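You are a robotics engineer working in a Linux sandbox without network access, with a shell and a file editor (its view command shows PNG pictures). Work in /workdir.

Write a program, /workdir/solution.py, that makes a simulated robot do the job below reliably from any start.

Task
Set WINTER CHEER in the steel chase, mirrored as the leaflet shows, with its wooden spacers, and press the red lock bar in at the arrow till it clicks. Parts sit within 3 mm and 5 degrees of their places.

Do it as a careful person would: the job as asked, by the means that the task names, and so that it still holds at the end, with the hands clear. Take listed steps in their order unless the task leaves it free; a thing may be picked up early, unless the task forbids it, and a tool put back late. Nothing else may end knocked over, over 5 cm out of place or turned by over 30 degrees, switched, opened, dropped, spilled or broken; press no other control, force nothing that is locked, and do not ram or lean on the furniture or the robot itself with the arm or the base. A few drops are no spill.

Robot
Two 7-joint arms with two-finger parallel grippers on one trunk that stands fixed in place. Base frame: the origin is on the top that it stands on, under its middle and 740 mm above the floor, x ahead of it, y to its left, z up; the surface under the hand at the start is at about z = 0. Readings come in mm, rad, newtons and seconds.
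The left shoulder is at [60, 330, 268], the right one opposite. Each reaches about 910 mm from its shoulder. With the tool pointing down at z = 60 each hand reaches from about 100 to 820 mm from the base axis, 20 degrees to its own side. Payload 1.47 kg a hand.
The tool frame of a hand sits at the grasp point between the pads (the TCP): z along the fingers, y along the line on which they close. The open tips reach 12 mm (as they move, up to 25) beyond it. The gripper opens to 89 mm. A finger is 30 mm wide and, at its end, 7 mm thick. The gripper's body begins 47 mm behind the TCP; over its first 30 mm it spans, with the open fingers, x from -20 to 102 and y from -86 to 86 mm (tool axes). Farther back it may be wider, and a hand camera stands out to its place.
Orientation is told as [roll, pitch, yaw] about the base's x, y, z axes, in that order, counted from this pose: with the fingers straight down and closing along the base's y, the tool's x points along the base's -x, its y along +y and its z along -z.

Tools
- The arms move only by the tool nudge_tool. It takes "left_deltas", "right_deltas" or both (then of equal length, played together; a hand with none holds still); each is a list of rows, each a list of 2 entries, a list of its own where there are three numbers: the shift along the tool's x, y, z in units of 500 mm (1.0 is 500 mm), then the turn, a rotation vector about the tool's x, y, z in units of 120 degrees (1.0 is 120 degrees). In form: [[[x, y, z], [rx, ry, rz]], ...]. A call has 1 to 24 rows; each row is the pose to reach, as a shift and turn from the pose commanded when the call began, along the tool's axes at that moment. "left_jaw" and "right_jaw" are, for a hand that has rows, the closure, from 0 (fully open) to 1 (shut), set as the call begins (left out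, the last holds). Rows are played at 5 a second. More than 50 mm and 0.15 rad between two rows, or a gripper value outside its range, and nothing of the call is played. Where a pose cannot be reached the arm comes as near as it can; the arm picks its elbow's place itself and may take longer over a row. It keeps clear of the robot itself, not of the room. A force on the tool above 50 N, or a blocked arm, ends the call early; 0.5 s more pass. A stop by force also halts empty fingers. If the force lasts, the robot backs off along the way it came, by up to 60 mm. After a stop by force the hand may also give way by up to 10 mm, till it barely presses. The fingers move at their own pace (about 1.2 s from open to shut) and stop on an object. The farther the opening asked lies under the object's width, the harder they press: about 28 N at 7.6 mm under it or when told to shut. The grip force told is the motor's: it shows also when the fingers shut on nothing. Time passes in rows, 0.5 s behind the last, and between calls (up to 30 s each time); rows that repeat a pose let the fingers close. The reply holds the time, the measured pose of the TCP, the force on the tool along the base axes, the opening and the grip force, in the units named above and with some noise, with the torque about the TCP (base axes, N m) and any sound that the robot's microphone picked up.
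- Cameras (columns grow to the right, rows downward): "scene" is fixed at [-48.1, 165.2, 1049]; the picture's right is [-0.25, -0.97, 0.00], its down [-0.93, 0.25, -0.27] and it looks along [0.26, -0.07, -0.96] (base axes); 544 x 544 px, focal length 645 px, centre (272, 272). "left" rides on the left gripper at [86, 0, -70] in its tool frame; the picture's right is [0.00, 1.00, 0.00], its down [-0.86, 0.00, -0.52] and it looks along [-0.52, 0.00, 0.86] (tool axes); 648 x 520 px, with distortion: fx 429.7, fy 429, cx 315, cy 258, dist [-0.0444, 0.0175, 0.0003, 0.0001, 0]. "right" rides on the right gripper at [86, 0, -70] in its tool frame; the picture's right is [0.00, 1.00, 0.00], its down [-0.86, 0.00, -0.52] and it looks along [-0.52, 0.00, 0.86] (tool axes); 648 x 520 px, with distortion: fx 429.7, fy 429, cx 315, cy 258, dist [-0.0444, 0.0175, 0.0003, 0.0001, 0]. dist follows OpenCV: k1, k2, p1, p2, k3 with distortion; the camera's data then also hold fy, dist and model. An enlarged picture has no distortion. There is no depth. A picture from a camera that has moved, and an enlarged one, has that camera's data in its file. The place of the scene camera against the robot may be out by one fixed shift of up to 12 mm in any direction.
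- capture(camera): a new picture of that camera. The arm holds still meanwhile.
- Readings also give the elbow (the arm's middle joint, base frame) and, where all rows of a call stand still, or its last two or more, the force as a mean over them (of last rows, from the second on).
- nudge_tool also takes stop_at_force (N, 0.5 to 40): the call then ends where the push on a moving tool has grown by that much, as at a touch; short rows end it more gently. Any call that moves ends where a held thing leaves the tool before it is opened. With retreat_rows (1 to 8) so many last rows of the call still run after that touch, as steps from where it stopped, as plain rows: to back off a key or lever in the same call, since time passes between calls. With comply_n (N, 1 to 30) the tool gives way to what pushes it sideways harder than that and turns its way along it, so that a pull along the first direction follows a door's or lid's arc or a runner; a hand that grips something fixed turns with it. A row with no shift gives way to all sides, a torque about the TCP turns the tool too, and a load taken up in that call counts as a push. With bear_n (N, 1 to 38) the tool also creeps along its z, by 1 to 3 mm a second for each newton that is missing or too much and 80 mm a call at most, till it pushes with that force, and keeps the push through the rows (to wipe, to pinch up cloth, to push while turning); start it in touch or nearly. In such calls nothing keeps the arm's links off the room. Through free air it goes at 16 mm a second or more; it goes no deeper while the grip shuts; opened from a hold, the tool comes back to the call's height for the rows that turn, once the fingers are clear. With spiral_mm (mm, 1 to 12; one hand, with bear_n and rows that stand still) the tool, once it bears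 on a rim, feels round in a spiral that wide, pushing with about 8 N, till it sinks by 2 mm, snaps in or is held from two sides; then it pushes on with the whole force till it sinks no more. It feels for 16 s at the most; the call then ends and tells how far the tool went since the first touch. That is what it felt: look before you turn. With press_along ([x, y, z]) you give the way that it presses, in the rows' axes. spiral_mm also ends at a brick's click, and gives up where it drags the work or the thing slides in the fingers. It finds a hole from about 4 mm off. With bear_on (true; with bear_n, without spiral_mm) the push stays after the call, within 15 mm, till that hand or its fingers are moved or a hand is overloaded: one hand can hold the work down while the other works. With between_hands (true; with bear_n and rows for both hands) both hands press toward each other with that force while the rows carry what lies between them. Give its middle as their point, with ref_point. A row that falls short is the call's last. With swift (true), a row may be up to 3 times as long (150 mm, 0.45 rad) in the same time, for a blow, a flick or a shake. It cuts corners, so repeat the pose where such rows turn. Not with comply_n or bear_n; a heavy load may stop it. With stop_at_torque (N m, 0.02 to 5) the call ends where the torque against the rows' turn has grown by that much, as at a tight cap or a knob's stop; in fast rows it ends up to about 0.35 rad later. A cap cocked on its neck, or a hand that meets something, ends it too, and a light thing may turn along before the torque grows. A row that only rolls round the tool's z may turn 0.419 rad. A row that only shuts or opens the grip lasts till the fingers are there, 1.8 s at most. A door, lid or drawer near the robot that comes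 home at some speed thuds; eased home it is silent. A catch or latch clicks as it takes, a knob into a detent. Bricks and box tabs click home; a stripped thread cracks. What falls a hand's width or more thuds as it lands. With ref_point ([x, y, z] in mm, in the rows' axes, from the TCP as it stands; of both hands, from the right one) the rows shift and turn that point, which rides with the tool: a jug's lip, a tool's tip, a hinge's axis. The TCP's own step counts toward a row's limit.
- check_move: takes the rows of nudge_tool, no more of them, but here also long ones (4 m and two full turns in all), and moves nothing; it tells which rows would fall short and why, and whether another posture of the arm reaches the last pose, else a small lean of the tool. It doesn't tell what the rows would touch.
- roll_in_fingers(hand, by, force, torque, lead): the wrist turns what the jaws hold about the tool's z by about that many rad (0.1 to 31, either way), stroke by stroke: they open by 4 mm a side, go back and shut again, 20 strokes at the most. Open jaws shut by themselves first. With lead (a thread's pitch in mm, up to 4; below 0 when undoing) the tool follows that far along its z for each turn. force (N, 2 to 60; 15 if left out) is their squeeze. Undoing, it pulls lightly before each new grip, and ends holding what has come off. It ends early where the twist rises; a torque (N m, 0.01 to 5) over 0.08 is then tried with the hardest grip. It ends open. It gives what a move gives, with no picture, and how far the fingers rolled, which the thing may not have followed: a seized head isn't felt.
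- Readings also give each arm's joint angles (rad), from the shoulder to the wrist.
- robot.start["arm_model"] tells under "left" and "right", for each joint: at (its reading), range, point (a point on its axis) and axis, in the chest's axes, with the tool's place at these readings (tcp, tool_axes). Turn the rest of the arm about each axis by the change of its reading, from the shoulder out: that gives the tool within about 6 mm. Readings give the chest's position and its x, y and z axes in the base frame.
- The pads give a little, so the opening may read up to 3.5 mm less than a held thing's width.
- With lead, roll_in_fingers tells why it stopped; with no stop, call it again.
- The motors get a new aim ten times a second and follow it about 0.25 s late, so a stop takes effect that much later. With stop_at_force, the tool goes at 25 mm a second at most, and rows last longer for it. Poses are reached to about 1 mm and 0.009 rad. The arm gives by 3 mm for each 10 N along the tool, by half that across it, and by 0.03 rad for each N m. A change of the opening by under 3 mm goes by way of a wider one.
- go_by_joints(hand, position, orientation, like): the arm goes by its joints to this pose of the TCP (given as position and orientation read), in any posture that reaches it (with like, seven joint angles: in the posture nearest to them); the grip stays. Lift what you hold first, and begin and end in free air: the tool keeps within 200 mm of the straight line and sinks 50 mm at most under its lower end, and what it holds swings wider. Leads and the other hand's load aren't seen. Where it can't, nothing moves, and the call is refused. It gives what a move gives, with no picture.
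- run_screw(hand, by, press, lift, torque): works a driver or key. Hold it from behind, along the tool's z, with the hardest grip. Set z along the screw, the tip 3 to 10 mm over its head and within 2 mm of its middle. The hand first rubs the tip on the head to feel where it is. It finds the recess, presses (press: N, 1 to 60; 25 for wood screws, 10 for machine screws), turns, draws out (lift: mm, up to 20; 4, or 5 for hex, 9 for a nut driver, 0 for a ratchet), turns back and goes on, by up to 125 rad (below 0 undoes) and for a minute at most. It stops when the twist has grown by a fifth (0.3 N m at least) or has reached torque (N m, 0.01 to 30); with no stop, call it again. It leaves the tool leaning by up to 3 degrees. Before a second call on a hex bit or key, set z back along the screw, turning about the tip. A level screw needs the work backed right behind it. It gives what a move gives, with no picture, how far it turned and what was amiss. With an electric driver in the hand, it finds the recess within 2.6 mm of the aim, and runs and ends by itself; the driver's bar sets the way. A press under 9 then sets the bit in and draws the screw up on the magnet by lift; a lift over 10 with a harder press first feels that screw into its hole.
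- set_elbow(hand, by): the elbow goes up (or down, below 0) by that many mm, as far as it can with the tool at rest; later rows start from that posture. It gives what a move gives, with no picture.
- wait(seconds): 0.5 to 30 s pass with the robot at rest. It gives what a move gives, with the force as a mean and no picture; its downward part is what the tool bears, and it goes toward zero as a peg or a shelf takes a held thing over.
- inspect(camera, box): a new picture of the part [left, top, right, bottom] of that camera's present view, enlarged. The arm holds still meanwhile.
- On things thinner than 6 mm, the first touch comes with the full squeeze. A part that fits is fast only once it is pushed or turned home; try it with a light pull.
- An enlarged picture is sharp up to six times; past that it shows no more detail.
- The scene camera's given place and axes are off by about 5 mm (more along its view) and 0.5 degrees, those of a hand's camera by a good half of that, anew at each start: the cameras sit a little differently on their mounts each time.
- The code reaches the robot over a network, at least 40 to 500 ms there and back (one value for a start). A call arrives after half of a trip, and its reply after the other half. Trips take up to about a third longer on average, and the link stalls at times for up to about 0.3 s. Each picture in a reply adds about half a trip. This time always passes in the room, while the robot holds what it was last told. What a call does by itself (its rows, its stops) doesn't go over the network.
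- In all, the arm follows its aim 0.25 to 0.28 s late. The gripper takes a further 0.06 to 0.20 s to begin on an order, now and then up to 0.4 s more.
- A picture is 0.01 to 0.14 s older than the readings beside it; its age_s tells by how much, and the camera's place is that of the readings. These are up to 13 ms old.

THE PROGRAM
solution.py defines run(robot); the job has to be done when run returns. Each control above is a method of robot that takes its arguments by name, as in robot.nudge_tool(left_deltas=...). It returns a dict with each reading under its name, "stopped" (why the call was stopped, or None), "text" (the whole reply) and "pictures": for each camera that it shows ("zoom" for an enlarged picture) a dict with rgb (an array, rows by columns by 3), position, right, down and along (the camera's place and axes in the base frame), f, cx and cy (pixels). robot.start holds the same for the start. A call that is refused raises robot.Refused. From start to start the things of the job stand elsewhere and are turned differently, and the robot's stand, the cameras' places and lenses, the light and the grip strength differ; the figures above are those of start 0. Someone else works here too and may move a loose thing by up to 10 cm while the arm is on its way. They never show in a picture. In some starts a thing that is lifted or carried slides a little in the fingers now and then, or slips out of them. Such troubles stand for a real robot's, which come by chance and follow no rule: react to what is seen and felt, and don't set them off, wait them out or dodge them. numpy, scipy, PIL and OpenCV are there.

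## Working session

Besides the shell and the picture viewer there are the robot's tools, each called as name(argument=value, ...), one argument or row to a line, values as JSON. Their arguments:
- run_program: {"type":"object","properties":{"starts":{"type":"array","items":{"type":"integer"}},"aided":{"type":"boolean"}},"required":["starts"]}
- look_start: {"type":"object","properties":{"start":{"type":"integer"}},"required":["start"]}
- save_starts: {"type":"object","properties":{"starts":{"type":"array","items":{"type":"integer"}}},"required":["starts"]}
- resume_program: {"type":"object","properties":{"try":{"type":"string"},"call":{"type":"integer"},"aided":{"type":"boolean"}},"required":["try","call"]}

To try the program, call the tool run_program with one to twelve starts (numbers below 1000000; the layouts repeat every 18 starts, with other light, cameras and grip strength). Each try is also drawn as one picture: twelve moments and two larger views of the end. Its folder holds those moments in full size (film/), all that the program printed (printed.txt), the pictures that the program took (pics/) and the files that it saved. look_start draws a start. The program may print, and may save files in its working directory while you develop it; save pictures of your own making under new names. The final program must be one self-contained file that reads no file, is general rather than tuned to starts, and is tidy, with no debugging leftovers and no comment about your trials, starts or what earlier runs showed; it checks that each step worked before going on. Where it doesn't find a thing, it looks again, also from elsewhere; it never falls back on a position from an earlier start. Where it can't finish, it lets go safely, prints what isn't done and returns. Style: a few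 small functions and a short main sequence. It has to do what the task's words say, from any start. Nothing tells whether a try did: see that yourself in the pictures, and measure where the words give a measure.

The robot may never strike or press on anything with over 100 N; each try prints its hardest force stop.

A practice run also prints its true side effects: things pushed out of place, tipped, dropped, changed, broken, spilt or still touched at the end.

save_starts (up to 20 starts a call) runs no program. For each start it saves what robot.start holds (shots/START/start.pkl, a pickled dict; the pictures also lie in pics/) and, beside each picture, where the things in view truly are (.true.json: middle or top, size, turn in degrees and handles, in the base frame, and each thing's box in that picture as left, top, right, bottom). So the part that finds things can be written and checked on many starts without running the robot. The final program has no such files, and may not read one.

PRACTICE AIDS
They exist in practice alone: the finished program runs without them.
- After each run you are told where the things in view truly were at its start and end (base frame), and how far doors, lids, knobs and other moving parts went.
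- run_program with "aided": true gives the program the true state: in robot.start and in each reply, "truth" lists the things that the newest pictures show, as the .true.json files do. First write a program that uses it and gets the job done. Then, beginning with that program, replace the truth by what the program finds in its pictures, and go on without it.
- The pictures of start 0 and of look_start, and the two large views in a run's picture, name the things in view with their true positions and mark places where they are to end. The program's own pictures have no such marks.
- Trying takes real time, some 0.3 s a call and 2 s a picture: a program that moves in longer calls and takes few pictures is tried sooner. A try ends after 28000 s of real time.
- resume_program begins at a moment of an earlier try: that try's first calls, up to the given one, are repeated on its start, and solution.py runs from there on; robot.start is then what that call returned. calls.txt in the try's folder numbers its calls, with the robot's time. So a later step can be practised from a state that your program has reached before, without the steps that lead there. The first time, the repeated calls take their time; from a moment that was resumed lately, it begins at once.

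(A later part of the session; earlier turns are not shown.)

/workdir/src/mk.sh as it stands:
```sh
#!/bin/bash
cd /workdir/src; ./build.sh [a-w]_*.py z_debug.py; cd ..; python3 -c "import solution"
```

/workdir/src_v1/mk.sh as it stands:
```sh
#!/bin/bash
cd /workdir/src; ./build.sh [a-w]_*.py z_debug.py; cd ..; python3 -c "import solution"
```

```bash
cd /workdir/src; cat e_find.py f_plan.py
```

```text
# ---------------------------------------------------------------- finding things

SURE = 0.72  # the score from which a part is taken to be there


class Bench:
    """The arms, and what is known of the things before them."""

    def __init__(self, robot):
        self.room = Room()
        self.arms = left, right = [Arm(robot, side, self.room) for side in SHOULDERS]
        left.other, right.other = right, left
        self.loose, self.placed = [], []
        self.focus = None  # where something last went missing
        self.dropped = set()  # shapes that may lie in any way
        self.failed = []  # arms and tool poses that did not lead to a grip

    def known(self, shape):
        return [part for part in self.loose if part.shape.upright is shape]

    def forget(self, part):
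        self.loose, self.focus = [other for other in self.loose if other is not part], part.top

    def note(self, part):
        """Add a loose part, in place of whatever was thought to lie there."""
        kept = [other for other in self.loose if other.shape is CHASE or other.distance(part.middle) > -3]
        self.loose = [other for other in kept if other is not part] + [part]

    def beside(self, part):
        return [other for other in self.loose + self.placed if other is not part]


def aim(point, distance, yaw, lean):
    """The tool pose that puts a point in the middle of the hand's picture."""
    camera = turn(Z, yaw) @ turn(Y, lean) @ DOWN @ CAMERA
    camera[:3, 3] = point - distance * camera[:3, Z]
    return camera @ inv(CAMERA)


def go_to_one(arms, tools, opening=FULL_OPENING):
    """Bring an arm to whichever of the tool poses is the easiest to reach. Gives that arm, or None."""
    options = [(arm.best_posture([tool], opening, arm.joints), arm) for arm in arms for tool in tools]
    for (_, joints), arm in sorted((option for option in options if option[0]), key=lambda option: option[0][0])[:4]:
        with contextlib.suppress(Trouble):
            arm.travel(joints)
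            arm.nudge(np.zeros(6), opening=opening)
            return arm
    return None


def tour(bench):
    """Go from lookout to lookout, first round the focus, until all the table has been in sight."""
    for yaw in (0, 2, -2) if bench.focus is not None else ():
        tools = [aim(bench.focus, distance, yaw + swing, 0.3) @ shift(x=-35) for distance in (250, 320) for swing in (-0.7, 0, 0.7)]
        if arm := go_to_one(bench.arms, tools):
            yield arm
    cells = grid(np.arange(0, 620, 25), np.arange(bench.room.wall[Y, 3], 470, 25), [20])
    offset, lookouts = RANDOM.uniform(-25, 25, 3), []
    for arm, x, y, yaw in itertools.product(bench.arms, (130, 270, 410), (-150, 0, 160, 320), range(4)):
        y = SHOULDERS[arm.side][Y] - y * np.sign(SHOULDERS[arm.side][Y])
        tool = aim(offset + (x, y, 400), 0, yaw * np.pi / 2, 0.35)
        if found := arm.best_posture([tool], FULL_OPENING):
            robot = np.r_[arm_spheres(arm.side, found[1], FULL_OPENING), arm_spheres(arm.other.side, PARKED, FULL_OPENING)]
            lookouts.append((arm, found[1], in_sight(tool @ CAMERA, robot, cells) / (1 + found[0] / 10)))
    unseen, last = np.ones(len(cells)), None
    while lookouts:
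        gains = [sight @ unseen * (1.4 if arm is last else 1) for arm, _, sight in lookouts]
        if max(gains) < 1:
            return
        last, joints, sight = lookouts.pop(np.argmax(gains))
        try:
            last.travel(joints)
        except Trouble:
            continue
        unseen[sight > 0] = 0
        last.set_opening(FULL_OPENING)
        yield last


def find_border(wood, points, outward, guess, reach, swing):
    """Contrast and pose, near the guess, of an outline that has bare wood on its outer side only."""
    shifts, found = grid(*[np.arange(-r, r + 1, 3) for r in reach]), []
    for yaw in np.arange(-swing, swing + 0.001, 0.01):
        sides = [apply(guess @ turn(Z, yaw), points + step * np.array(outward))[:, :2] + shifts[:, None] for step in (4, -4)]
        contrast = np.subtract(*[sample(wood, side[..., ::-1] / 2 + len(wood) / 2).mean(1) for side in sides])
        found.append((contrast.max(), shift(*shifts[contrast.argmax()]) @ guess @ turn(Z, yaw)))
    return max(found, key=lambda entry: entry[0])


def measure_room(bench):
    """Look round until the mat and the leaflet's foot stand out from the wooden table."""
    cells = grid(np.arange(-800, 800, 2), np.arange(-800, 800, 2), [0])
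    total, count = np.zeros((2, len(cells)), np.float32)
    rim = prism_edges(grid((-1, 1), (-1, 1))[[0, 2, 3, 1]] * MAT_SIZE / 2, 0, 0, 20)
    rim = rim[rim[:, 2, Y] < 0.5]
    foot = np.r_[grid([0], np.linspace(-205, 205, 42), [0]), grid(range(2, 14, 2), (-210, 210), [0])]
    foot_outward = [(-1, 0, 0)] * 42 + [(0, -1, 0), (0, 1, 0)] * 6
    for arm in itertools.islice(tour(bench), 6):
        view = arm.picture()
        seen = view.shows(cells) & (norm(cells - view.eye) < 1.6 * view.eye[Z])
        warmth = ndimage.map_coordinates(view.colour(WOOD, 0.9), view.pixels(cells[seen]).T[::-1], order=0)
        total[seen] += np.tanh((warmth - np.percentile(warmth, 90) + 0.3) / 0.1)
        count[seen] += 1
    wood = cv2.GaussianBlur((total / np.maximum(count, 1)).reshape(800, 800), (0, 0), 1.5)
    mat_contrast, mat = find_border(wood, rim[:, 0], rim[:, 2], shift(340, -30), (130, 220), 0.2)
    foot_contrast, leaflet = find_border(wood, foot, foot_outward, mat @ shift(175), (90, 120), 0.15)
    wall_contrast, wall = find_border(wood, grid(range(-150, 151, 10), [0], [0]), (0, 1, 0), mat @ shift(y=-530), (0, 90), 0)
    log('room', mat_contrast, ps(mat), foot_contrast, ps(inv(mat) @ leaflet), wall_contrast, ps(inv(mat) @ wall))  #DEBUG
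    if min(mat_contrast, foot_contrast) < 0.7:
        raise Trouble("the mat and the leaflet were not made out")
    bench.room.mat, bench.room.leaflet, bench.room.leaflet_half = mat, leaflet, 216
    bench.room.wall = wall if wall_contrast > 1 else mat @ shift(y=-525)


def spots(view, colour=RED):
    """Places that have more of a colour than their surroundings, the clearest first. All upright parts are reddish."""
    shrink = min(1.1 / view.scale(view.point(view.centre, 20)), 1)
    red = cv2.resize(view.colour(colour, 1.35), None, fx=shrink, fy=shrink, interpolation=cv2.INTER_AREA)
    levels = np.uint8(np.clip((red - np.median(red)) * 200 + 60, 0, 255))
    excess = cv2.GaussianBlur(np.maximum(np.float32(levels) - cv2.medianBlur(levels, 75), 0) / 200, (0, 0), 5)
    peaks = (excess == ndimage.maximum_filter(excess, 21)) & (excess > 0.035)
    pixels = np.argwhere(peaks)[np.argsort(-excess[peaks]), ::-1]
    return view.point((pixels + 0.5) / shrink - 0.5, 19)


def search(view, shape, point, reach, anchor=0.0):
    """The best fit of a shape that stands, turned any way, within reach of a point (by a spot anchor along its x)."""
    step = 1.3 + shape.size.max() / 70
    yaws = np.arange(0, np.pi if shape.symmetric else 2 * np.pi, 3.5 * step / shape.size.max())
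    rough = [match(view, shape, flat(*point, yaw) @ shift(-anchor), reach, step) for yaw in yaws]
    return fit(view, best_of(rough), RESTING, FAR)


def ink_likeness(view, part):
    """How well the ink of a letter agrees with the picture, point by point."""
    face = grid(*[np.arange(-r, r, 0.6) for r in part.shape.size[:2] / 2 - 1.5], [LETTER_HEIGHT])
    rays = face - apply(inv(part.pose), view.eye)
    ink = [part.shape.inked(face - rays / rays[:, 2:] * depth) for depth in np.linspace(0, LETTER_HEIGHT - LETTER_BODY, 3)]
    tan = sample(view.colour(TAN, blur_for(0.3 * view.scale(part.top))), view.pixels(apply(part.pose, face))[None])[0]
    low, high = np.percentile(tan, (30, 96))
    tan = np.clip((tan - low) / (high - low + 1e-6), 0.15, 0.6)
    return -np.corrcoef(tan, 0.4 * ink[0] + 0.6 * np.any(ink, 0))[0, 1] if np.ptp(tan) else 0


def read_letter(view, part):
    """The letter, and its way up, that fits best where a letter was found."""
    turns = [turn(Z, k * np.pi / 2) for k in range(0, 4, 1 if part.shape.size[X] > 35 else 2)]
    rivals = [shape for shape in LETTERS.values() if abs(shape.size[X] - part.shape.size[X]) < 5]
    fits = [fit(view, Part(shape, part.pose @ way)) for shape in rivals for way in turns]
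    log('read', *[(p.shape.name, round(float(ink_likeness(view, p)), 2), round(float(p.score), 2)) for p in sorted(fits, key=lambda p: -ink_likeness(view, p))[:3]])  #DEBUG
    return max(fits, key=lambda letter: ink_likeness(view, letter) + letter.score / 2)


def read(bench, view, part):
    """Tell a part from those that it may be taken for."""
    if isinstance(part.shape, Letter):
        return read_letter(view, part)
    if part.shape.upright not in bench.dropped or part.shape.colour != RED:
        return part
    below = part.pose @ shift(*part.shape.boxes[0].mean(0)[:2])
    rivals = [Part(shape, below @ turn(Z, k * np.pi / 2) @ shift(*-shape.boxes[0].mean(0)[:2])) for k in range(4)
              for shape in (part.shape.upright, *fallen_shapes(part.shape.upright))]
    return best_of([part] + [fit(view, rival, FREE, FAR) for rival in rivals])


def level_out(bench, view, part, others):
    """The part lying flat on the mat, on the table or in the chase, if that fits the picture about as well."""
    ground = bench.room.ground(part.corners)
    floors = [flat(*part.top[:2], height, yaw_of(part.pose)) for height in {*ground, FLOOR}]
    fits = [fit(view, Part(part.shape, pose), LYING, NEAR, others) for pose in floors if abs(pose[Z, 3] - part.pose[Z, 3]) < 3]
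    return best_of(fits) if fits and not np.ptp(ground) and best_of(fits).score > part.score - 0.04 else part


def zoom_on(arm, view, point, half):
    """An enlarged picture of a square of that half width round a point."""
    size = PICTURE / PICTURE[1] * np.clip(half * view.scale(point), 44, 259)
    centre = np.clip(view.pixels(point), size, PICTURE - size)
    return arm.picture([*centre - size, *centre + size])


def identify(bench, arm, view, spot):
    """The part that makes a spot in a view, or None."""
    foot = np.r_[spot[:2], bench.room.ground(spot)]
    for shape, reach, anchor in ((CHASE, 9, ARROW[:, X].mean()), (LOCK, 48, 0), (BAR, 75, 0)):
        if not any(part.shape.upright is shape for part in bench.beside(None)):
            part = search(view, shape, foot, reach, anchor)
            log('big', pp(part))  #DEBUG
            if part.score > SURE and part.likeness > 0.7:
                return part
    close = zoom_on(arm, view, spot, 55)
    fits = [search(close, shape, foot, 12) for shape in (SPACER, *LETTERS.values())]
    log('small', spot, *[pp(p) for p in sorted(fits, key=lambda p: -p.score)[:2]])  #DEBUG
    part = best_of(fits)
    if part.shape is not SPACER:
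        part = read_letter(close, part)
    return part if part.score > SURE else None


def scan(bench, arm, view=None, held=()):
    """Bring the list of loose parts up to date with what the hand's camera shows."""
    view = view or arm.picture()
    found = spots(view)
    for part in list(bench.loose):
        in_view = in_sight(view.camera, view.robot, part.corners).all()
        plain = part.shape is not CHASE and part.shape.upright not in bench.dropped
        if plain and in_view and not (part.distance(found) < 9).any():
            log('gone', pp(part))  #DEBUG
            bench.loose.remove(part)
    for spot in found[in_sight(view.camera, view.robot, found) & (bench.room.distance(found) > 3) & view.shows(found, held)]:
        if all(part.distance(spot) > 9 for part in bench.beside(None)) and (part := identify(bench, arm, view, spot)):
            log('found', pp(part), versus(arm, part))  #DEBUG
            bench.note(part)
    return view


def face_ink(bench, part):
    """Look at a fallen letter from both sides, and turn its frame so that the ink is on its +x side."""
    def ochre_share(pose):
        tools = [aim(part.top, 170, yaw_of(pose) + np.pi + swing, lean) for swing in (-0.5, 0, 0.5) for lean in (-0.2, 0)]
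        if not (arm := go_to_one(bench.arms, tools)):
            return 0.7
        view, (width, length, height) = arm.picture(), part.shape.size
        along, across = np.linspace(-0.4, 0.4, 15) * length, np.linspace(0.15, 0.85, 9)
        side, top = [sample(view.colour(OCHRE, 0.9), view.pixels(apply(pose, points))[None]) for points in
                     (grid([width / 2], along, across * height), grid((across - 0.5) * width, along, [height]))]
        log('ink', np.percentile(side, (10, 50, 90)), np.percentile(top, (10, 50, 90)))  #DEBUG
        return (side > np.median(top) - 0.1).mean()

    part.pose = min((part.pose, part.pose @ turn(Z, np.pi)), key=ochre_share)


def find_dropped(bench, view, upright):
    """Search a view for a part that may lie on any face, on the table or on other things."""
    others, fits = bench.beside(None), []
    for shape in (upright, *fallen_shapes(upright)):
        found = spots(view, OCHRE if shape.colour == OCHRE else RED)
        for spot in found[view.shows(found) & (bench.room.distance(found) > 3)][:30]:
            under = [part for part in others if part.distance(spot) < 20]
            for height in {bench.room.ground(spot).item(), *[FLOOR + 11 * k for k in range(3) if under]}:
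                x, y, _ = view.point(view.pixels(spot), height + shape.size[Z])
                fits.append(search(view, shape, (x, y, height), shape.size.max() / 2 - 6))
    fits = [part for part in fits if all(other.distance(part.middle) > 2 for other in others)]
    fits = [read(bench, view, relocate(view, part)) for part in sorted(fits, key=lambda part: -part.score)[:8]]
    log('dropped?', *[pp(p) for p in sorted(fits, key=lambda part: -part.score)[:4]])  #DEBUG
    fits = [part for part in fits if part.shape.upright is upright and all(other.distance(part.middle) > 2 for other in others)]
    if fits and (part := best_of(fits)).score > SURE:
        if part.shape.colour == OCHRE:
            face_ink(bench, part)
        log('found dropped', pp(part), versus(None, part))  #DEBUG
        bench.note(part)


def look_for(bench, shapes, rounds=3):
    """Look round until all these shapes are known to lie somewhere."""
    def missing():
        return {shape for shape in shapes if len(bench.known(shape)) < shapes.count(shape)}

    for attempt in range(rounds):
        if attempt == 2 and missing():  # a letter may have been misread
            bench.loose = [part for part in bench.loose if not isinstance(part.shape, Letter)]
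        lookouts = tour(bench)
        while missing() and (arm := next(lookouts, None)):
            view = scan(bench, arm)
            for shape in missing() & bench.dropped:
                find_dropped(bench, view, shape)
    if missing():
        raise NotFound("not found: " + ", ".join(shape.name for shape in missing()))


def calibrate_camera(bench, arm):
    """Learn how a camera sits on its mount by looking at one letter from all round."""
    letters = [part for part in bench.loose if isinstance(part.shape, Letter) and part.shape.size[X] > 20
               and (abs(apply(inv(bench.room.mat), part.top)[:2]) < MAT_SIZE / 2 - 15).all()]
    if not letters:
        raise Trouble("no letter lies flat on the mat")
    letter = min(letters, key=lambda part: norm(part.top - (330, SHOULDERS[arm.side][Y] / 3, 0)))
    views = []
    for quarter, distance, lean in ((-2, 150, 0), (-1, 150, 0), (-1, 250, 0.45), (0, 150, 0), (1, 180, -0.25), (1, 150, 0)):
        if go_to_one([arm], [aim(letter.top, distance, quarter * np.pi / 2 + yaw, lean) for yaw in (-0.4, 0, 0.4)]):
            views.append(arm.picture([*CENTRE - PICTURE / 4, *CENTRE + PICTURE / 4]))
    start = Part(letter.shape, flat(*letter.pose[:2, 3], 0, yaw_of(letter.pose)))
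    fix, agreement = calibrate(views, [start]) if len(views) > 3 else (None, 0)
    log('calibrated', arm.side, len(views), None if fix is None else fix * (1, 1, 1, 1e3, 1e3, 1e3, 100), agreement, pp(start), versus(arm, start))  #DEBUG
    if agreement < 0.7:
        bench.forget(letter)
        raise Trouble(f"the {arm.side} camera's pictures do not agree")
    arm.camera_fix = fix


# ---------------------------------------------------------------- choosing grips and places

RISE = 42  # how far above its place a part is carried
FINGER_HALF = 15
OVER_BAR = 16.2  # finger tips this high on a part in the chase clear the spacing bar


@dataclass
class Grip:
    pose: np.ndarray  # of the tool, in the part's frame
    width: float
    cost: float


@dataclass
class Plan:
    cost: float
    part: Part
    arm: Arm
    grip: Grip
    joints: np.ndarray  # the posture above the part
    target: np.ndarray = None
    hold: np.ndarray = None  # the part's pose in the tool's frame, once it is held


def grip_at(x, y, height, yaw, width, lean=0.0):
    """The grip that has the finger tips at this place on a part."""
    pose = flat(x, y, height, yaw) @ turn(Y, lean) @ DOWN @ shift(z=-tip_depth(width))
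    return Grip(pose, width, 2 * abs(lean) + np.hypot(x, y) / 15 + max(height - 13, 0))


def setting_grips(shape):
    """Grips that keep the fingers clear of the chase and of what is in it."""
    if isinstance(shape, Fallen):
        return []
    if shape is LOCK:
        x, heights, width = -FINGER_HALF - 1.5, [10], 28
    elif shape is BAR:
        x, heights, width = 0, [5, 10], shape.size[Y]
    else:
        x, width = min(shape.size[X] / 2 - FINGER_HALF - 2.2, 0), LETTER_LENGTH
        heights = [11.5 if shape is SPACER else 13, OVER_BAR]
    return [grip_at(x, 0, height, yaw, width) for height in heights for yaw in (0, np.pi)]


def other_grips(shape):
    """Grips that serve to fetch a part from an awkward place."""
    size, centre, grips = np.ptp(shape.boxes[0], axis=0), shape.boxes[0].mean(0), []
    for quarter, offset, lean in itertools.product(range(4), (0, -0.33, 0.33), (0, -0.35, 0.35, 0.7)):
        along, across = (Y, X) if quarter % 2 else (X, Y)
        x, y, _ = centre + offset * size[along] * np.eye(3)[along]
        if size[across] < 50 and (offset or shape.upright is not LOCK):
            height = max(size[Z] / 2 - 1, 2.5 + FINGER_HALF * np.sin(abs(lean)))
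            grips.append(grip_at(x, y, height, quarter * np.pi / 2, size[across], lean))
    return setting_grips(shape) + grips


def finger_points(width, opening):
    """Points, in the tool's frame, that fill the room the fingers take as they open from a width."""
    levels = [(0, 7), (8, 13), (16, 13), (30, 16), (46, 26), (75, 60 - opening / 6)]
    finger = np.concatenate([grid(np.linspace(-FINGER_HALF, FINGER_HALF, 11), np.linspace(width / 2 + 2, opening / 2 + thickness, 6),
                                  [tip_depth(width) - up]) for up, thickness in levels])
    return np.r_[finger, finger * (1, -1, 1)]


def free_opening(tool, width, others):
    """The widest opening round a grip at which the fingers are clear of other parts, or None."""
    others = [part for part in others if part.distance(tool[:3, 3]) < 110]
    for opening in width + np.array([16, 12, 9, 6, 4]):
        points = apply(tool, finger_points(width, opening))
        if all(part.distance(points).min() > 0.7 for part in others):
            return opening
    return None


def reach(arm, tool, opening, like=None):
    """Cost and posture above a tool pose, from which the arm can go down to it; or None."""
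    return arm.best_posture([shift(z=RISE) @ tool, tool], opening, like)


def view_is_free(tool, part):
    """Whether the camera of a hand that comes down to this pose sees the part past the mast."""
    eyes = [(shift(z=height) @ tool @ CAMERA)[:3, 3] for height in (RISE, RISE / 2)]
    return all((box_crossed(eye, part.corners, *MAST_PLATE) | hidden(eye, part.corners, MAST, MAST_RADII)).mean() < 0.2 for eye in eyes)


def pick_options(bench, part, grips):
    """The arms and grips with which a part can be lifted, as plans without a target."""
    for grip in grips:
        tool = part.pose @ grip.pose
        opening = view_is_free(tool, part) and free_opening(tool, grip.width, bench.beside(part))
        for arm in bench.arms if opening else ():
            failures = sum(arm is other and norm(untwist(inv(tool) @ pose) * (1, 1, 1, 40, 40, 40)) < 8 for other, pose in bench.failed)
            if failures < 2 and (found := reach(arm, tool, opening)):
                yield Plan(found[0] + grip.cost + 6 / (opening - grip.width) + 3 * failures, part, arm, grip, found[1])


def with_target(bench, plan, target):
    """The plan that goes on to put the part at the target, or None if the arm cannot."""
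    found = reach(plan.arm, target @ plan.grip.pose, plan.grip.width + 8)
    return found and replace(plan, cost=plan.cost + found[0], target=target)


def with_spot(bench, plan, spot):
    """The plan that goes on to let the part go on a spot, a fallen one rolled past its tipping point; or None."""
    shape, grip = plan.part.shape, plan.grip
    rolled = turn(Y, -shape.roll)
    foot = apply(rolled, shape.corners)[:, Z].min()
    fingers = apply(rolled @ grip.pose, finger_points(grip.width, grip.width + 8))[:, Z].min() - 1.5
    target, fall = spot @ shift(z=-min(foot, fingers)) @ rolled, max(foot - fingers, 0)
    if fall > 6 or free_opening(target @ grip.pose, grip.width, bench.beside(plan.part)) != grip.width + 16:
        return None
    return with_target(bench, replace(plan, cost=plan.cost + fall), target)


def cheapest(plans):
    return min(filter(None, plans), key=lambda plan: plan.cost, default=None)


def free_spots(bench, part):
    """Poses on the mat with room round them for the part and the fingers, the roomiest first."""
    outline = grid(*[np.linspace(-r, r, 3 + int(r / 6)) for r in part.shape.size[:2] / 2], [9])
    poses = np.array([bench.room.mat @ flat(x, y, 0, yaw) for x, y, yaw in
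                      grid(range(-110, 111, 22), range(-286, 287, 22), np.arange(4) * np.pi / 2)])
    points = apply(poses, outline)
    room = np.min([other.distance(points).min(1) for other in bench.beside(part)], 0)
    room[bench.room.ground(points).min(1) < 0] = 0
    order = np.argsort(norm(poses[:, :2, 3] - (300, 0)) / 15 - np.minimum(room, 45) + RANDOM.uniform(0, 3, len(room)))
    return poses[order[room[order] > 24]]


def plan_direct(bench, parts, target):
    """The best way to bring one of the parts to the target in one go, or None."""
    return cheapest(with_target(bench, plan, target) for part in parts for plan in pick_options(bench, part, setting_grips(part.shape)))


def plan_aside(bench, parts, target):
    """A way to bring one of the parts to a free spot from which it can go on to the target."""
    for part in parts:
        options = sorted(pick_options(bench, part, other_grips(part.shape)), key=lambda plan: plan.cost)[:40 if part.shape.roll else 8]
        onward = [(arm, grip) for arm in bench.arms for grip in setting_grips(part.shape.upright)[:2]
                  if reach(arm, target @ grip.pose, grip.width + 8)]
        for spot in free_spots(bench, part)[:60] if options else ():
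            if any(reach(arm, spot @ grip.pose, FULL_OPENING) for arm, grip in onward):
                if plan := cheapest(with_spot(bench, option, spot) for option in options):
                    return plan
    bench.forget(parts[0])
    raise Trouble(f"the {parts[0].shape.name} cannot be gripped where it lies")
```

```bash
cd /workdir/src; cat g_hand.py h_job.py z_debug.py; cat build.sh
```

```text
# ---------------------------------------------------------------- picking up and putting down

TOUCH = 6  # newtons that end a careful move


def confirm(bench, view, part):
    """Measure a loose part anew; it is forgotten if it is no longer there."""
    others = bench.beside(part)
    found = level_out(bench, view, read(bench, view, relocate(view, part, others)), others)
    if found.shape.symmetric and found.pose[:3, X] @ part.pose[:3, X] < 0:
        found.pose = found.pose @ turn(Z, np.pi)
    log('confirm', pp(found), versus(None, found))  #DEBUG
    if found.score < SURE - 0.05:
        bench.forget(part)
        raise Trouble(f"the {part.shape.name} is not where it was seen")
    same = found.shape is part.shape and found.pose[:3, X] @ part.pose[:3, X] > 0.9
    part.shape, part.pose = found.shape, found.pose
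    bench.note(part)
    if not same:
        raise Trouble(f"the {part.shape.name} was taken for something else")


def is_held(plan):
    return -4 < plan.arm.opening - plan.grip.width < 3 and plan.arm.squeeze > 8


def find_in_hand(plan):
    """Measure how the part sits in the fingers. Gives the view."""
    arm, part = plan.arm, plan.part
    view = arm.picture()
    found = relocate(view, Part(part.shape, view.tool @ plan.hold))
    log('in hand', pp(found), 'change', ps(inv(view.tool @ plan.hold) @ found.pose))  #DEBUG
    if not is_held(plan) or found.score < 0.6:
        raise Trouble(f"the {part.shape.name} is not seen in the fingers")
    part.pose, plan.hold = found.pose, inv(view.tool) @ found.pose
    arm.load = apply(plan.hold, part.shape.corners)
    return view


def pick_up(bench, plan):
    """Look at a part from close by, grip it and lift it."""
    arm, part, grip = plan.arm, plan.part, plan.grip
    arm.set_opening(grip.width + 16)
    arm.travel(plan.joints)
    confirm(bench, scan(bench, arm), part)
    if not arm.move(shift(z=18) @ part.pose @ grip.pose, stop_at_force=TOUCH):
        raise Trouble("the hand does not get to the part")
    confirm(bench, arm.picture(), part)
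    tool = part.pose @ grip.pose
    opening = free_opening(tool, grip.width, bench.beside(part))
    if not (opening and arm.move(shift(z=15) @ tool, opening=opening, rest=2) and arm.move(tool, row_length=3, stop_at_force=TOUCH)):
        raise Trouble("there is no room for the fingers")
    arm.set_opening(max(grip.width - 10, 0))
    if not is_held(plan):
        raise Trouble(f"the fingers missed the {part.shape.name}")
    bench.loose.remove(part)
    plan.hold = inv(arm.tool) @ part.pose
    arm.move(shift(z=RISE) @ tool, row_length=10)
    find_in_hand(plan)
    arm.rise()


def carry(plan, target):
    """Bring the held part above a target. Gives a view from there."""
    found = reach(plan.arm, target @ inv(plan.hold), plan.grip.width + 8, like=plan.arm.joints)
    if not found:
        raise Trouble("the arm cannot reach the place")
    plan.arm.travel(found[1])
    return find_in_hand(plan)


def ease_to(plan, pose):
    """Move the held part slowly to a pose, stopping at a touch. Tells whether it got there."""
    return plan.arm.move(pose @ inv(plan.hold), row_length=3, stop_at_force=TOUCH)


def let_go(plan):
    arm = plan.arm
    arm.set_opening(max(arm.opening, plan.grip.width + 7))
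    arm.load, plan.hold = np.zeros((0, 3)), None
    arm.move(arm.commanded @ shift(z=-20), row_length=7)
    arm.rise()


def put_down(bench, plan):
    """Stand the held part on a free spot."""
    part = plan.part
    scan(bench, plan.arm, carry(plan, plan.target), held=[part])
    if any(other.distance(apply(plan.target, part.shape.corners)).min() < 15 for other in bench.loose):
        raise Trouble("the spot is no longer free")
    ease_to(plan, shift(z=0.3) @ plan.target)
    find_in_hand(plan)
    if part.pose[Z, 3] > plan.target[Z, 3] + 4:
        raise Trouble("the spot is not free")
    let_go(plan)
    bench.note(part)
    if part.shape.roll:
        bench.forget(part)


def put_away(bench, plan):
    """Rid the hand of its part on a free spot. Tells whether that worked."""
    ways = filter(None, (with_spot(bench, plan, spot) for spot in free_spots(bench, plan.part)[:200]))
    for way in itertools.islice(ways, 4):
        if is_held(plan):
            with contextlib.suppress(Trouble):
                plan.arm.rise()
                plan.target = way.target
                put_down(bench, plan)
                return True
    return False


def recover(bench, plan):
    """After a mishap, leave the hand empty and above the table."""
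    arm = plan.arm
    if plan.hold is None:
        let_go(plan)
    elif not put_away(bench, plan):
        if is_held(plan):
            arm.move(shift(z=-arm.lowest(arm.joints)) @ arm.tool, row_length=3, stop_at_force=TOUCH)
        bench.dropped.add(plan.part.shape.upright)
        bench.focus = np.r_[(arm.tool @ plan.hold)[:2, 3], 20]
        let_go(plan)


# ---------------------------------------------------------------- setting the type

def row(shapes, y):
    """Places, in the chase's frame, of shapes set side by side from the end opposite the arrow."""
    ends = POCKET[X] - np.cumsum([shape.size[X] + 0.1 for shape in shapes])
    return [Part(shape, shift(end + shape.size[X] / 2, y, FLOOR)) for shape, end in zip(shapes, ends)]


SLOTS = (row([BAR], 0) + row([LETTERS[name] for name in "WINTER"], 30.2)
         + row([SPACER, *(LETTERS[name] for name in "CHEER"), SPACER], -30.2)
         + [Part(LOCK, shift(0.3 - POCKET[X], 0, FLOOR))])
TRIES = 16  # for each slot


def the_chase(bench):
    look_for(bench, [CHASE])
    return bench.known(CHASE)[0]


def sits_in(part, chase, slot):
    """Whether a part is the right one for a slot and sits within the allowed distance and angle."""
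    offset = inv(chase.pose @ slot.pose) @ part.pose
    error = untwist(offset @ turn(Z, np.pi) if part.shape.symmetric and offset[X, X] < 0 else offset)
    return part.shape is slot.shape and norm(error[:3]) < 2.7 and norm(error[3:]) < np.radians(4.5)


def measure_chase(bench, view):
    """Fit the chase anew; the parts that are set go with it."""
    chase = the_chase(bench)
    found = fit(view, chase, (9, 9, 3, 0.03, 0.03, 0.3), (6, 4, 2.5, 1.6, 1, 0.7), bench.beside(chase))
    found = level_out(bench, view, found, bench.beside(chase))
    log('chase', pp(found), 'change', ps(inv(chase.pose) @ found.pose), versus(None, found))  #DEBUG
    if found.support < 0.55:
        bench.forget(chase)
        raise Trouble("the chase is not where it was")
    chase.pose = found.pose
    bench.placed = [Part(slot.shape, chase.pose @ slot.pose) for slot in SLOTS[:len(bench.placed)]]
    return chase


def check_slots(bench):
    """Look into the chase, from several sides if need be. Gives the numbers of the slots whose part is not right."""
    doubtful = set(range(len(bench.placed)))
    for yaws in (range(8), (0, 1, 7), (3, 4, 5), (1, 2, 3), (5, 6, 7)):
        chase = the_chase(bench)
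        tools = [aim(chase.top, 240, yaw_of(chase.pose) + k * np.pi / 4, 0.3) @ shift(x=-35) for k in yaws]
        if not (arm := go_to_one(bench.arms, tools)):
            continue
        view = arm.picture()
        measure_chase(bench, view)
        for number in sorted(doubtful):
            part = bench.placed[number]
            found = best_of(fit(view, part, LYING, reaches, bench.beside(part)) for reaches in (NEAR, FAR))
            log('slot', found.shape.name, ps(inv(part.pose) @ found.pose), found.likeness, found.support, versus(arm, found))  #DEBUG
            if sits_in(found, chase, SLOTS[number]) and max(found.score, found.support) > 0.65:
                part.pose = found.pose
                doubtful.remove(number)
        if not doubtful:
            break
    return sorted(doubtful)


def review_chase(bench):
    """Take back into the loose parts all that follows a slot which is not right."""
    if wrong := check_slots(bench):
        log('WRONG', wrong)  #DEBUG
        bench.dropped.update(SLOTS[number].shape for number in wrong)
        bench.loose += [part for number, part in enumerate(bench.placed) if number > wrong[0] and number not in wrong]
        bench.focus = bench.placed[wrong[0]].top
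        del bench.placed[wrong[0]:]


def way_in(plan, slot):
    """Offsets from the slot by which the held part goes down beside its neighbours, and then close up to them."""
    if slot.shape is BAR:
        return [(-3, -0.4, 11), (-3, -0.4, 1)], (-0.4, -0.4)
    if slot.shape is LOCK:
        return [(-5, 0, 26), (-5, 0, 10), (0.6, 0, 10), (0.2, 0, 9), (0.2, 0, 2)], None
    outward = 4 * np.sign(slot.pose[Y, 3])
    tips = apply(inv(plan.hold), finger_points(plan.grip.width, plan.grip.width))[:, Z].min()
    return [(-6, outward, 26), (-6, outward, 11), (-4, 0, 10), (-4, 0, np.clip(OVER_BAR - tips, 0.7, 5))], (0.4, 0)


def lower_into(bench, plan, slot):
    """Lower the held part into its slot and let it go."""
    part, chase, place = plan.part, the_chase(bench), plan.target
    view = carry(plan, place @ shift(*way_in(plan, slot)[0][0][:2], -FLOOR))
    seen = fit(view, chase, (0.5, 0.5, 0.2, 0.004, 0.004, 0.004), NEAR, [*bench.beside(chase), part])
    log('chase near', pp(seen), ps(inv(chase.pose) @ seen.pose))  #DEBUG
    if seen.support < 0.6:
        raise Trouble("the chase is not where it was")
    for _ in range(4):
        down, home = way_in(plan, slot)
        all(ease_to(plan, place @ shift(*offset)) for offset in down)
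        find_in_hand(plan)
        height = (inv(place) @ part.pose)[Z, 3]
        log('at', ps(inv(place) @ part.pose))  #DEBUG
        if height < RIM - FLOOR - 1.5:
            if home:
                ease_to(plan, place @ shift(*home, way_in(plan, slot)[0][-1][Z]))
                log('at end', ps(inv(place) @ plan.arm.tool @ plan.hold))  #DEBUG
            let_go(plan)
            bench.placed.append(part)
            return
        plan.arm.move(shift(z=26 - height) @ plan.arm.tool, row_length=7)
        find_in_hand(plan)
    raise Trouble(f"the {part.shape.name} does not go in")


def plan_next(bench, slot):
    """What to move for the slot's sake: a part that lies in its way, or the part that belongs there."""
    place = the_chase(bench).pose @ slot.pose
    low, high = slot.shape.boxes[0] + [(-5, 2, 2), (-2, -2, 12)]
    room = apply(place, grid(*[np.linspace(a, b, 2 + int((b - a) / 5)) for a, b in zip(low, high)]))
    in_way = [part for part in bench.loose if part.shape is not CHASE and part.distance(room).min() < 0]
    parts = sorted(in_way, key=lambda part: (part.shape is slot.shape, -part.top[Z])) or bench.known(slot.shape)
    direct = len(in_way) < 2 and plan_direct(bench, [part for part in parts if part.shape is slot.shape], place)
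    return (direct, True) if direct else (plan_aside(bench, parts, place), False)


def advance(bench):
    """Make one move toward filling the next slot."""
    slot, chase = SLOTS[len(bench.placed)], the_chase(bench)
    if bench.focus is not None:
        with contextlib.suppress(Trouble):
            look_for(bench, [later.shape for later in SLOTS[len(bench.placed):]], rounds=1)
        bench.focus = None
    look_for(bench, [slot.shape])
    for part in bench.loose:
        if sits_in(part, chase, slot):
            bench.loose.remove(part)
            bench.placed.append(part)
            return
    plan, direct = plan_next(bench, slot)
    tool = plan.part.pose @ plan.grip.pose
    log('PLAN', pp(plan.part), plan.arm.side, ps(plan.grip.pose), plan.cost, 'direct' if direct else ps(plan.target))  #DEBUG
    try:
        pick_up(bench, plan)
        if direct:
            lower_into(bench, plan, slot)
        else:
            put_down(bench, plan)
    except Trouble as trouble:
        log('TROUBLE', trouble)  #DEBUG
        bench.failed.append((plan.arm, tool))
        recover(bench, plan)
        raise


def set_type(bench):
    """Fill the slots in their order, checking the chase before each move."""
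    tries, reason = collections.Counter(), "it does not stay in its place"
    while (number := len(bench.placed)) < len(SLOTS):
        tries[number] += 1
        if tries[number] > TRIES:
            raise Trouble(reason)
        try:
            review_chase(bench)
            advance(bench)
        except Trouble as trouble:
            log('TROUBLE2', trouble)  #DEBUG
            reason = str(trouble)
            tries[number] += 4 * isinstance(trouble, NotFound)


def press_lock(bench):
    """Press the lock bar down with shut fingers until it clicks home."""
    lock = the_chase(bench).pose @ SLOTS[-1].pose
    tools = [lock @ grip_at(7, 0, LOCK.size[Z] + RISE, yaw, 0).pose for yaw in (np.pi / 2, -np.pi / 2)]
    if not (arm := go_to_one(bench.arms, tools, opening=0)):
        raise Trouble("no arm reaches the lock bar")
    home, clicked = shift(z=-RISE) @ arm.commanded, False
    arm.move(shift(z=10) @ home, stop_at_force=TOUCH)
    for force in (5, 10, 20):
        arm.move(shift(z=-7) @ home, row_length=0.8, stop_at_force=force)
        clicked = re.search("heard:.*(snap|click)", arm.reply["text"])
        if clicked:
            break
    height = arm.tool[Z, 3] - home[Z, 3]
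    log('pressed', bool(clicked), height)  #DEBUG
    arm.move(shift(z=RISE) @ home)
    if not clicked and height > 1.5:
        raise Trouble("the lock bar does not click home")


def survey(bench):
    """Find the room's limits and all the parts, and calibrate the hand cameras."""
    insist(measure_room, bench)
    with contextlib.suppress(Trouble):
        look_for(bench, [CHASE] + [slot.shape for slot in SLOTS], rounds=2)
    for arm in bench.arms:
        insist(calibrate_camera, bench, arm)


def final_check(bench):
    if wrong := check_slots(bench):
        raise Trouble("not seen in place: " + ", ".join(SLOTS[number].shape.name for number in wrong))


def insist(step, *arguments):
    """Take a step, up to three times."""
    for _ in range(2):
        with contextlib.suppress(Trouble):
            return step(*arguments)
    return step(*arguments)


def run(robot):
    bench = Bench(robot)
    try:
        survey(bench)
        pickle.dump((vars(bench.room), [(p.shape.name, p.pose) for p in bench.loose], [a.camera_fix for a in bench.arms]), open('bench.pkl', 'wb'))  #DEBUG
        set_type(bench)
        insist(press_lock, bench)
        final_check(bench)
    except Trouble as trouble:
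        left = ", ".join(slot.shape.name for slot in SLOTS[len(bench.placed):])
        print(f"Not done: {trouble}." + (f" Still to be set and locked: {left}." if left else ""))
    for arm in bench.arms:
        with contextlib.suppress(Trouble):
            arm.park()
import pickle, time
np.set_printoptions(precision=2, suppress=True, linewidth=200)
LOGF = []
T0 = time.time()
def log(*a):
    if not LOGF: LOGF.append(open('log.txt', 'w'))
    print(int(time.time() - T0), *[round(float(x), 2) if isinstance(x, (float, np.floating)) else x for x in a], file=LOGF[0], flush=True)
def extra(r):
    return ' | '.join(l[:110] for l in r['text'].split('\n') if not l.startswith(('left_', 'right_', 'chest', 'clock', 'left joints allow', 'right joints allow')))
def ps(pose):
    return '(' + ' '.join(f'{v:.1f}' for v in pose[:3, 3]) + ' / ' + ' '.join(f'{v:.1f}' for v in Rotation.from_matrix(pose[:3, :3]).as_euler('xyz', degrees=True)) + ')'
def pp(p):
    return f"{p.shape.name}{'*' + str(p.shape.size.round()) if p.shape.roll else ''}{ps(p.pose)} {p.likeness:.2f} {p.support:.2f};"
TRUTH = [[]]
def versus(arm, part):
    if not TRUTH[0]: return ''
    c = apply(part.pose, (0, 0, part.shape.size[Z] / 2))
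    t = min(TRUTH[0], key=lambda t: np.linalg.norm(c[:2] - t['centre'][:2]))
    return f"TRUE {t['name']} d={c[:2] - t['centre'][:2]} yaw {t['yaw']} tilt {t['tilt']} z {t['foot_top_z']}"
SAVED = [0]
def keep(view, reply):
    if 'truth' in reply:
        t = reply['truth']; TRUTH[0] = t['things'] if isinstance(t, dict) else t
    d = {k: v for k, v in view.raw.items()}
    d['rgb'] = cv2.imencode('.jpg', d['rgb'], [cv2.IMWRITE_JPEG_QUALITY, 97, cv2.IMWRITE_JPEG_SAMPLING_FACTOR, cv2.IMWRITE_JPEG_SAMPLING_FACTOR_444])[1]
    SAVED[0] += 1
    with open('views.pkl', 'ab') as f: pickle.dump(dict(tag='', n=SAVED[0], raw=d, tool=view.tool, side=view.side, opening=view.opening, fix=view.fix, robot=view.robot, truth=TRUTH[0]), f)
    log('view', SAVED[0])
#!/bin/bash
cd /workdir/src; cat "$@" > /workdir/solution.py
```

```bash
cd /workdir; src/mk.sh; wc -l solution.py
```

```text
1580 solution.py
```

run_program(
  starts=[0,1,4,10],
  aided=true,
)

```text
start 0: the program ran to its end; ended at 19 s after 2 calls; force stops 0; side effects: none; picture: runs/015_start0/film.png
truly, at the start (base frame, mm): steel chase middle [321.0, 1.0, 8.0], turned -89.0 degrees; letter w block middle [443.0, -65.0, 12.0], turned 94.0 degrees; letter i block middle [86.0, 188.0, 10.0], turned 178.0 degrees; letter n block middle [79.0, -113.0, 10.0], turned -92.0 degrees; letter t block middle [193.0, -28.0, 10.0], turned 134.0 degrees; letter e block middle [104.0, 48.0, 10.0], turned 87.0 degrees; letter r block middle [364.0, -199.0, 12.0], turned 58.0 degrees; spacing block middle [201.0, 149.0, 8.0], turned 85.0 degrees; letter c block middle [428.0, -214.0, 12.0], turned -97.0 degrees; letter h block middle [193.0, 210.0, 10.0], turned 82.0 degrees; letter e block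 middle [449.0, 381.0, 12.0], turned 70.0 degrees; letter e block middle [312.0, -317.0, 10.0], turned 76.0 degrees; letter r block middle [469.0, 237.0, 12.0], turned -2.0 degrees; spacing block middle [183.0, -142.0, 7.0], turned 77.0 degrees; spacing bar middle [329.0, 143.0, 8.0], turned -179.0 degrees; lock bar middle [378.0, 269.0, 10.0], turned -21.0 degrees
truly, at the end (base frame, mm): steel chase middle [321.0, 1.0, 8.0], turned -89.0 degrees; letter w block middle [443.0, -65.0, 12.0], turned 94.0 degrees; letter i block middle [86.0, 188.0, 10.0], turned 178.0 degrees; letter n block middle [79.0, -113.0, 10.0], turned -92.0 degrees; letter t block middle [193.0, -28.0, 10.0], turned 134.0 degrees; letter e block middle [104.0, 48.0, 10.0], turned 87.0 degrees; letter r block middle [364.0, -199.0, 12.0], turned 58.0 degrees; spacing block middle [201.0, 149.0, 8.0], turned 85.0 degrees; letter c block middle [428.0, -214.0, 12.0], turned -97.0 degrees; letter h block middle [193.0, 210.0, 10.0], turned 82.0 degrees; letter e block middle [449.0, 381.0, 12.0], turned 70.0 degrees; letter e block middle [312.0, -317.0, 10.0], turned 76.0 degrees; letter r block middle [469.0, 237.0, 12.0], turned -2.0 degrees; spacing block middle [183.0, -142.0, 7.0], turned 77.0 degrees; spacing bar middle [329.0, 143.0, 8.0], turned -179.0 degrees; lock bar middle [378.0, 269.0, 10.0], turned -21.0 degrees
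Not done: the mat and the leaflet were not made out. Still to be set and locked: spacing bar, W, I, N, T, E, R, spacer, C, H, E, E, R, spacer, lock bar.

start 1: the program ran to its end; ended at 20 s after 2 calls; force stops 0; side effects: none; picture: runs/015_start1/film.png
truly, at the start (base frame, mm): steel chase middle [274.0, -6.0, 8.0], turned -91.0 degrees; letter w block middle [387.0, -276.0, 12.0], turned -81.0 degrees; letter i block middle [174.0, 151.0, 12.0], turned 142.0 degrees; letter n block middle [159.0, -29.0, 11.0], turned 85.0 degrees; letter t block middle [149.0, -113.0, 11.0], turned -130.0 degrees; letter e block middle [502.0, 243.0, 10.0], turned 37.0 degrees; letter r block middle [278.0, -197.0, 12.0], turned 170.0 degrees; spacing block middle [145.0, 41.0, 7.0], turned -135.0 degrees; letter c block middle [77.0, -91.0, 10.0], turned -83.0 degrees; letter h block middle [437.0, 64.0, 12.0], turned -47.0 degrees; letter e block middle [399.0, 288.0, 12.0], turned 67.0 degrees; letter e block middle [157.0, -286.0, 11.0], turned 61.0 degrees; letter r block middle [91.0, -18.0, 10.0], turned 64.0 degrees; spacing block middle [176.0, -421.0, 7.0], turned 107.0 degrees; spacing bar middle [403.0, -55.0, 8.0], turned -70.0 degrees; lock bar middle [338.0, 187.0, 10.0], turned 129.0 degrees
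truly, at the end (base frame, mm): steel chase middle [274.0, -6.0, 8.0], turned -91.0 degrees; letter w block middle [387.0, -276.0, 12.0], turned -81.0 degrees; letter i block middle [174.0, 151.0, 12.0], turned 142.0 degrees; letter n block middle [159.0, -29.0, 11.0], turned 85.0 degrees; letter t block middle [149.0, -113.0, 11.0], turned -130.0 degrees; letter e block middle [502.0, 243.0, 10.0], turned 37.0 degrees; letter r block middle [278.0, -197.0, 12.0], turned 170.0 degrees; spacing block middle [145.0, 41.0, 7.0], turned -135.0 degrees; letter c block middle [77.0, -91.0, 10.0], turned -83.0 degrees; letter h block middle [437.0, 64.0, 12.0], turned -47.0 degrees; letter e block middle [399.0, 288.0, 12.0], turned 67.0 degrees; letter e block middle [157.0, -286.0, 11.0], turned 61.0 degrees; letter r block middle [91.0, -18.0, 10.0], turned 64.0 degrees; spacing block middle [176.0, -421.0, 7.0], turned 107.0 degrees; spacing bar middle [403.0, -55.0, 8.0], turned -70.0 degrees; lock bar middle [338.0, 187.0, 10.0], turned 129.0 degrees
Not done: the mat and the leaflet were not made out. Still to be set and locked: spacing bar, W, I, N, T, E, R, spacer, C, H, E, E, R, spacer, lock bar.

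start 4: the program ran to its end; ended at 19 s after 2 calls; force stops 0; side effects: none; picture: runs/015_start4/film.png
truly, at the start (base frame, mm): steel chase middle [312.0, -10.0, 8.0], turned -90.0 degrees; letter w block middle [175.0, -66.0, 10.0], turned 74.0 degrees; letter i block middle [442.0, -106.0, 12.0], turned 16.0 degrees; letter n block middle [82.0, -61.0, 10.0], turned -152.0 degrees; letter t block middle [125.0, -152.0, 10.0], turned 80.0 degrees; letter e block middle [152.0, 8.0, 10.0], turned 149.0 degrees; letter r block middle [318.0, -307.0, 12.0], turned 111.0 degrees; spacing block middle [478.0, 183.0, 9.0], turned -21.0 degrees; letter c block middle [341.0, -407.0, 10.0], turned 83.0 degrees; letter h block middle [213.0, 129.0, 11.0], turned 85.0 degrees; letter e block middle [132.0, 62.0, 10.0], turned 90.0 degrees; letter e block middle [359.0, -158.0, 12.0], turned 79.0 degrees; letter r block middle [491.0, -13.0, 12.0], turned 4.0 degrees; spacing block middle [560.0, -345.0, 7.0], turned -85.0 degrees; spacing bar middle [427.0, 104.0, 8.0], turned -92.0 degrees; lock bar middle [378.0, 248.0, 10.0], turned -54.0 degrees
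truly, at the end (base frame, mm): steel chase middle [312.0, -10.0, 8.0], turned -90.0 degrees; letter w block middle [175.0, -66.0, 10.0], turned 74.0 degrees; letter i block middle [442.0, -106.0, 12.0], turned 16.0 degrees; letter t block middle [125.0, -152.0, 10.0], turned 80.0 degrees; letter e block middle [152.0, 8.0, 10.0], turned 149.0 degrees; letter r block middle [318.0, -307.0, 12.0], turned 111.0 degrees; spacing block middle [478.0, 183.0, 9.0], turned -21.0 degrees; letter c block middle [341.0, -407.0, 10.0], turned 83.0 degrees; letter h block middle [213.0, 129.0, 11.0], turned 85.0 degrees; letter e block middle [132.0, 62.0, 10.0], turned 90.0 degrees; letter e block middle [359.0, -158.0, 12.0], turned 79.0 degrees; letter r block middle [491.0, -13.0, 12.0], turned 4.0 degrees; spacing block middle [560.0, -345.0, 7.0], turned -85.0 degrees; spacing bar middle [427.0, 104.0, 8.0], turned -92.0 degrees; lock bar middle [378.0, 248.0, 10.0], turned -54.0 degrees
Not done: the mat and the leaflet were not made out. Still to be set and locked: spacing bar, W, I, N, T, E, R, spacer, C, H, E, E, R, spacer, lock bar.

start 10: the program ran to its end; ended at 18 s after 2 calls; force stops 2, the hardest at 65 N; side effects: none; picture: runs/015_start10/film.png
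truly, at the start (base frame, mm): steel chase middle [216.0, 30.0, 8.0], turned -91.0 degrees; letter w block middle [51.0, -118.0, 10.0], turned 179.0 degrees; letter i block middle [241.0, 267.0, 12.0], turned 128.0 degrees; letter n block middle [257.0, -136.0, 12.0], turned 122.0 degrees; letter t block middle [382.0, 41.0, 12.0], turned 95.0 degrees; letter e block middle [80.0, 237.0, 10.0], turned -51.0 degrees; letter r block middle [222.0, -318.0, 10.0], turned 49.0 degrees; spacing block middle [353.0, 216.0, 9.0], turned 168.0 degrees; letter c block middle [202.0, 190.0, 12.0], turned 116.0 degrees; letter h block middle [440.0, 287.0, 10.0], turned -60.0 degrees; letter e block middle [14.0, 199.0, 10.0], turned 151.0 degrees; letter e block middle [106.0, -218.0, 11.0], turned -170.0 degrees; letter r block middle [100.0, 30.0, 11.0], turned -29.0 degrees; spacing block middle [333.0, -194.0, 9.0], turned -94.0 degrees; spacing bar middle [324.0, 94.0, 8.0], turned -93.0 degrees; lock bar middle [246.0, 368.0, 10.0], turned -95.0 degrees
truly, at the end (base frame, mm): steel chase middle [216.0, 30.0, 8.0], turned -91.0 degrees; letter w block middle [51.0, -118.0, 10.0], turned 179.0 degrees; letter i block middle [241.0, 267.0, 12.0], turned 128.0 degrees; letter n block middle [257.0, -136.0, 12.0], turned 122.0 degrees; letter t block middle [382.0, 41.0, 12.0], turned 95.0 degrees; letter e block middle [80.0, 237.0, 10.0], turned -51.0 degrees; letter r block middle [222.0, -318.0, 10.0], turned 49.0 degrees; spacing block middle [353.0, 216.0, 9.0], turned 168.0 degrees; letter c block middle [202.0, 190.0, 12.0], turned 116.0 degrees; letter h block middle [440.0, 287.0, 10.0], turned -60.0 degrees; letter e block middle [14.0, 199.0, 10.0],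 turned 151.0 degrees; letter e block middle [106.0, -218.0, 11.0], turned -170.0 degrees; letter r block middle [100.0, 30.0, 11.0], turned -29.0 degrees; spacing block middle [333.0, -194.0, 9.0], turned -94.0 degrees; spacing bar middle [324.0, 94.0, 8.0], turned -93.0 degrees; lock bar middle [246.0, 368.0, 10.0], turned -95.0 degrees
Not done: the mat and the leaflet were not made out. Still to be set and locked: spacing bar, W, I, N, T, E, R, spacer, C, H, E, E, R, spacer, lock bar.
```

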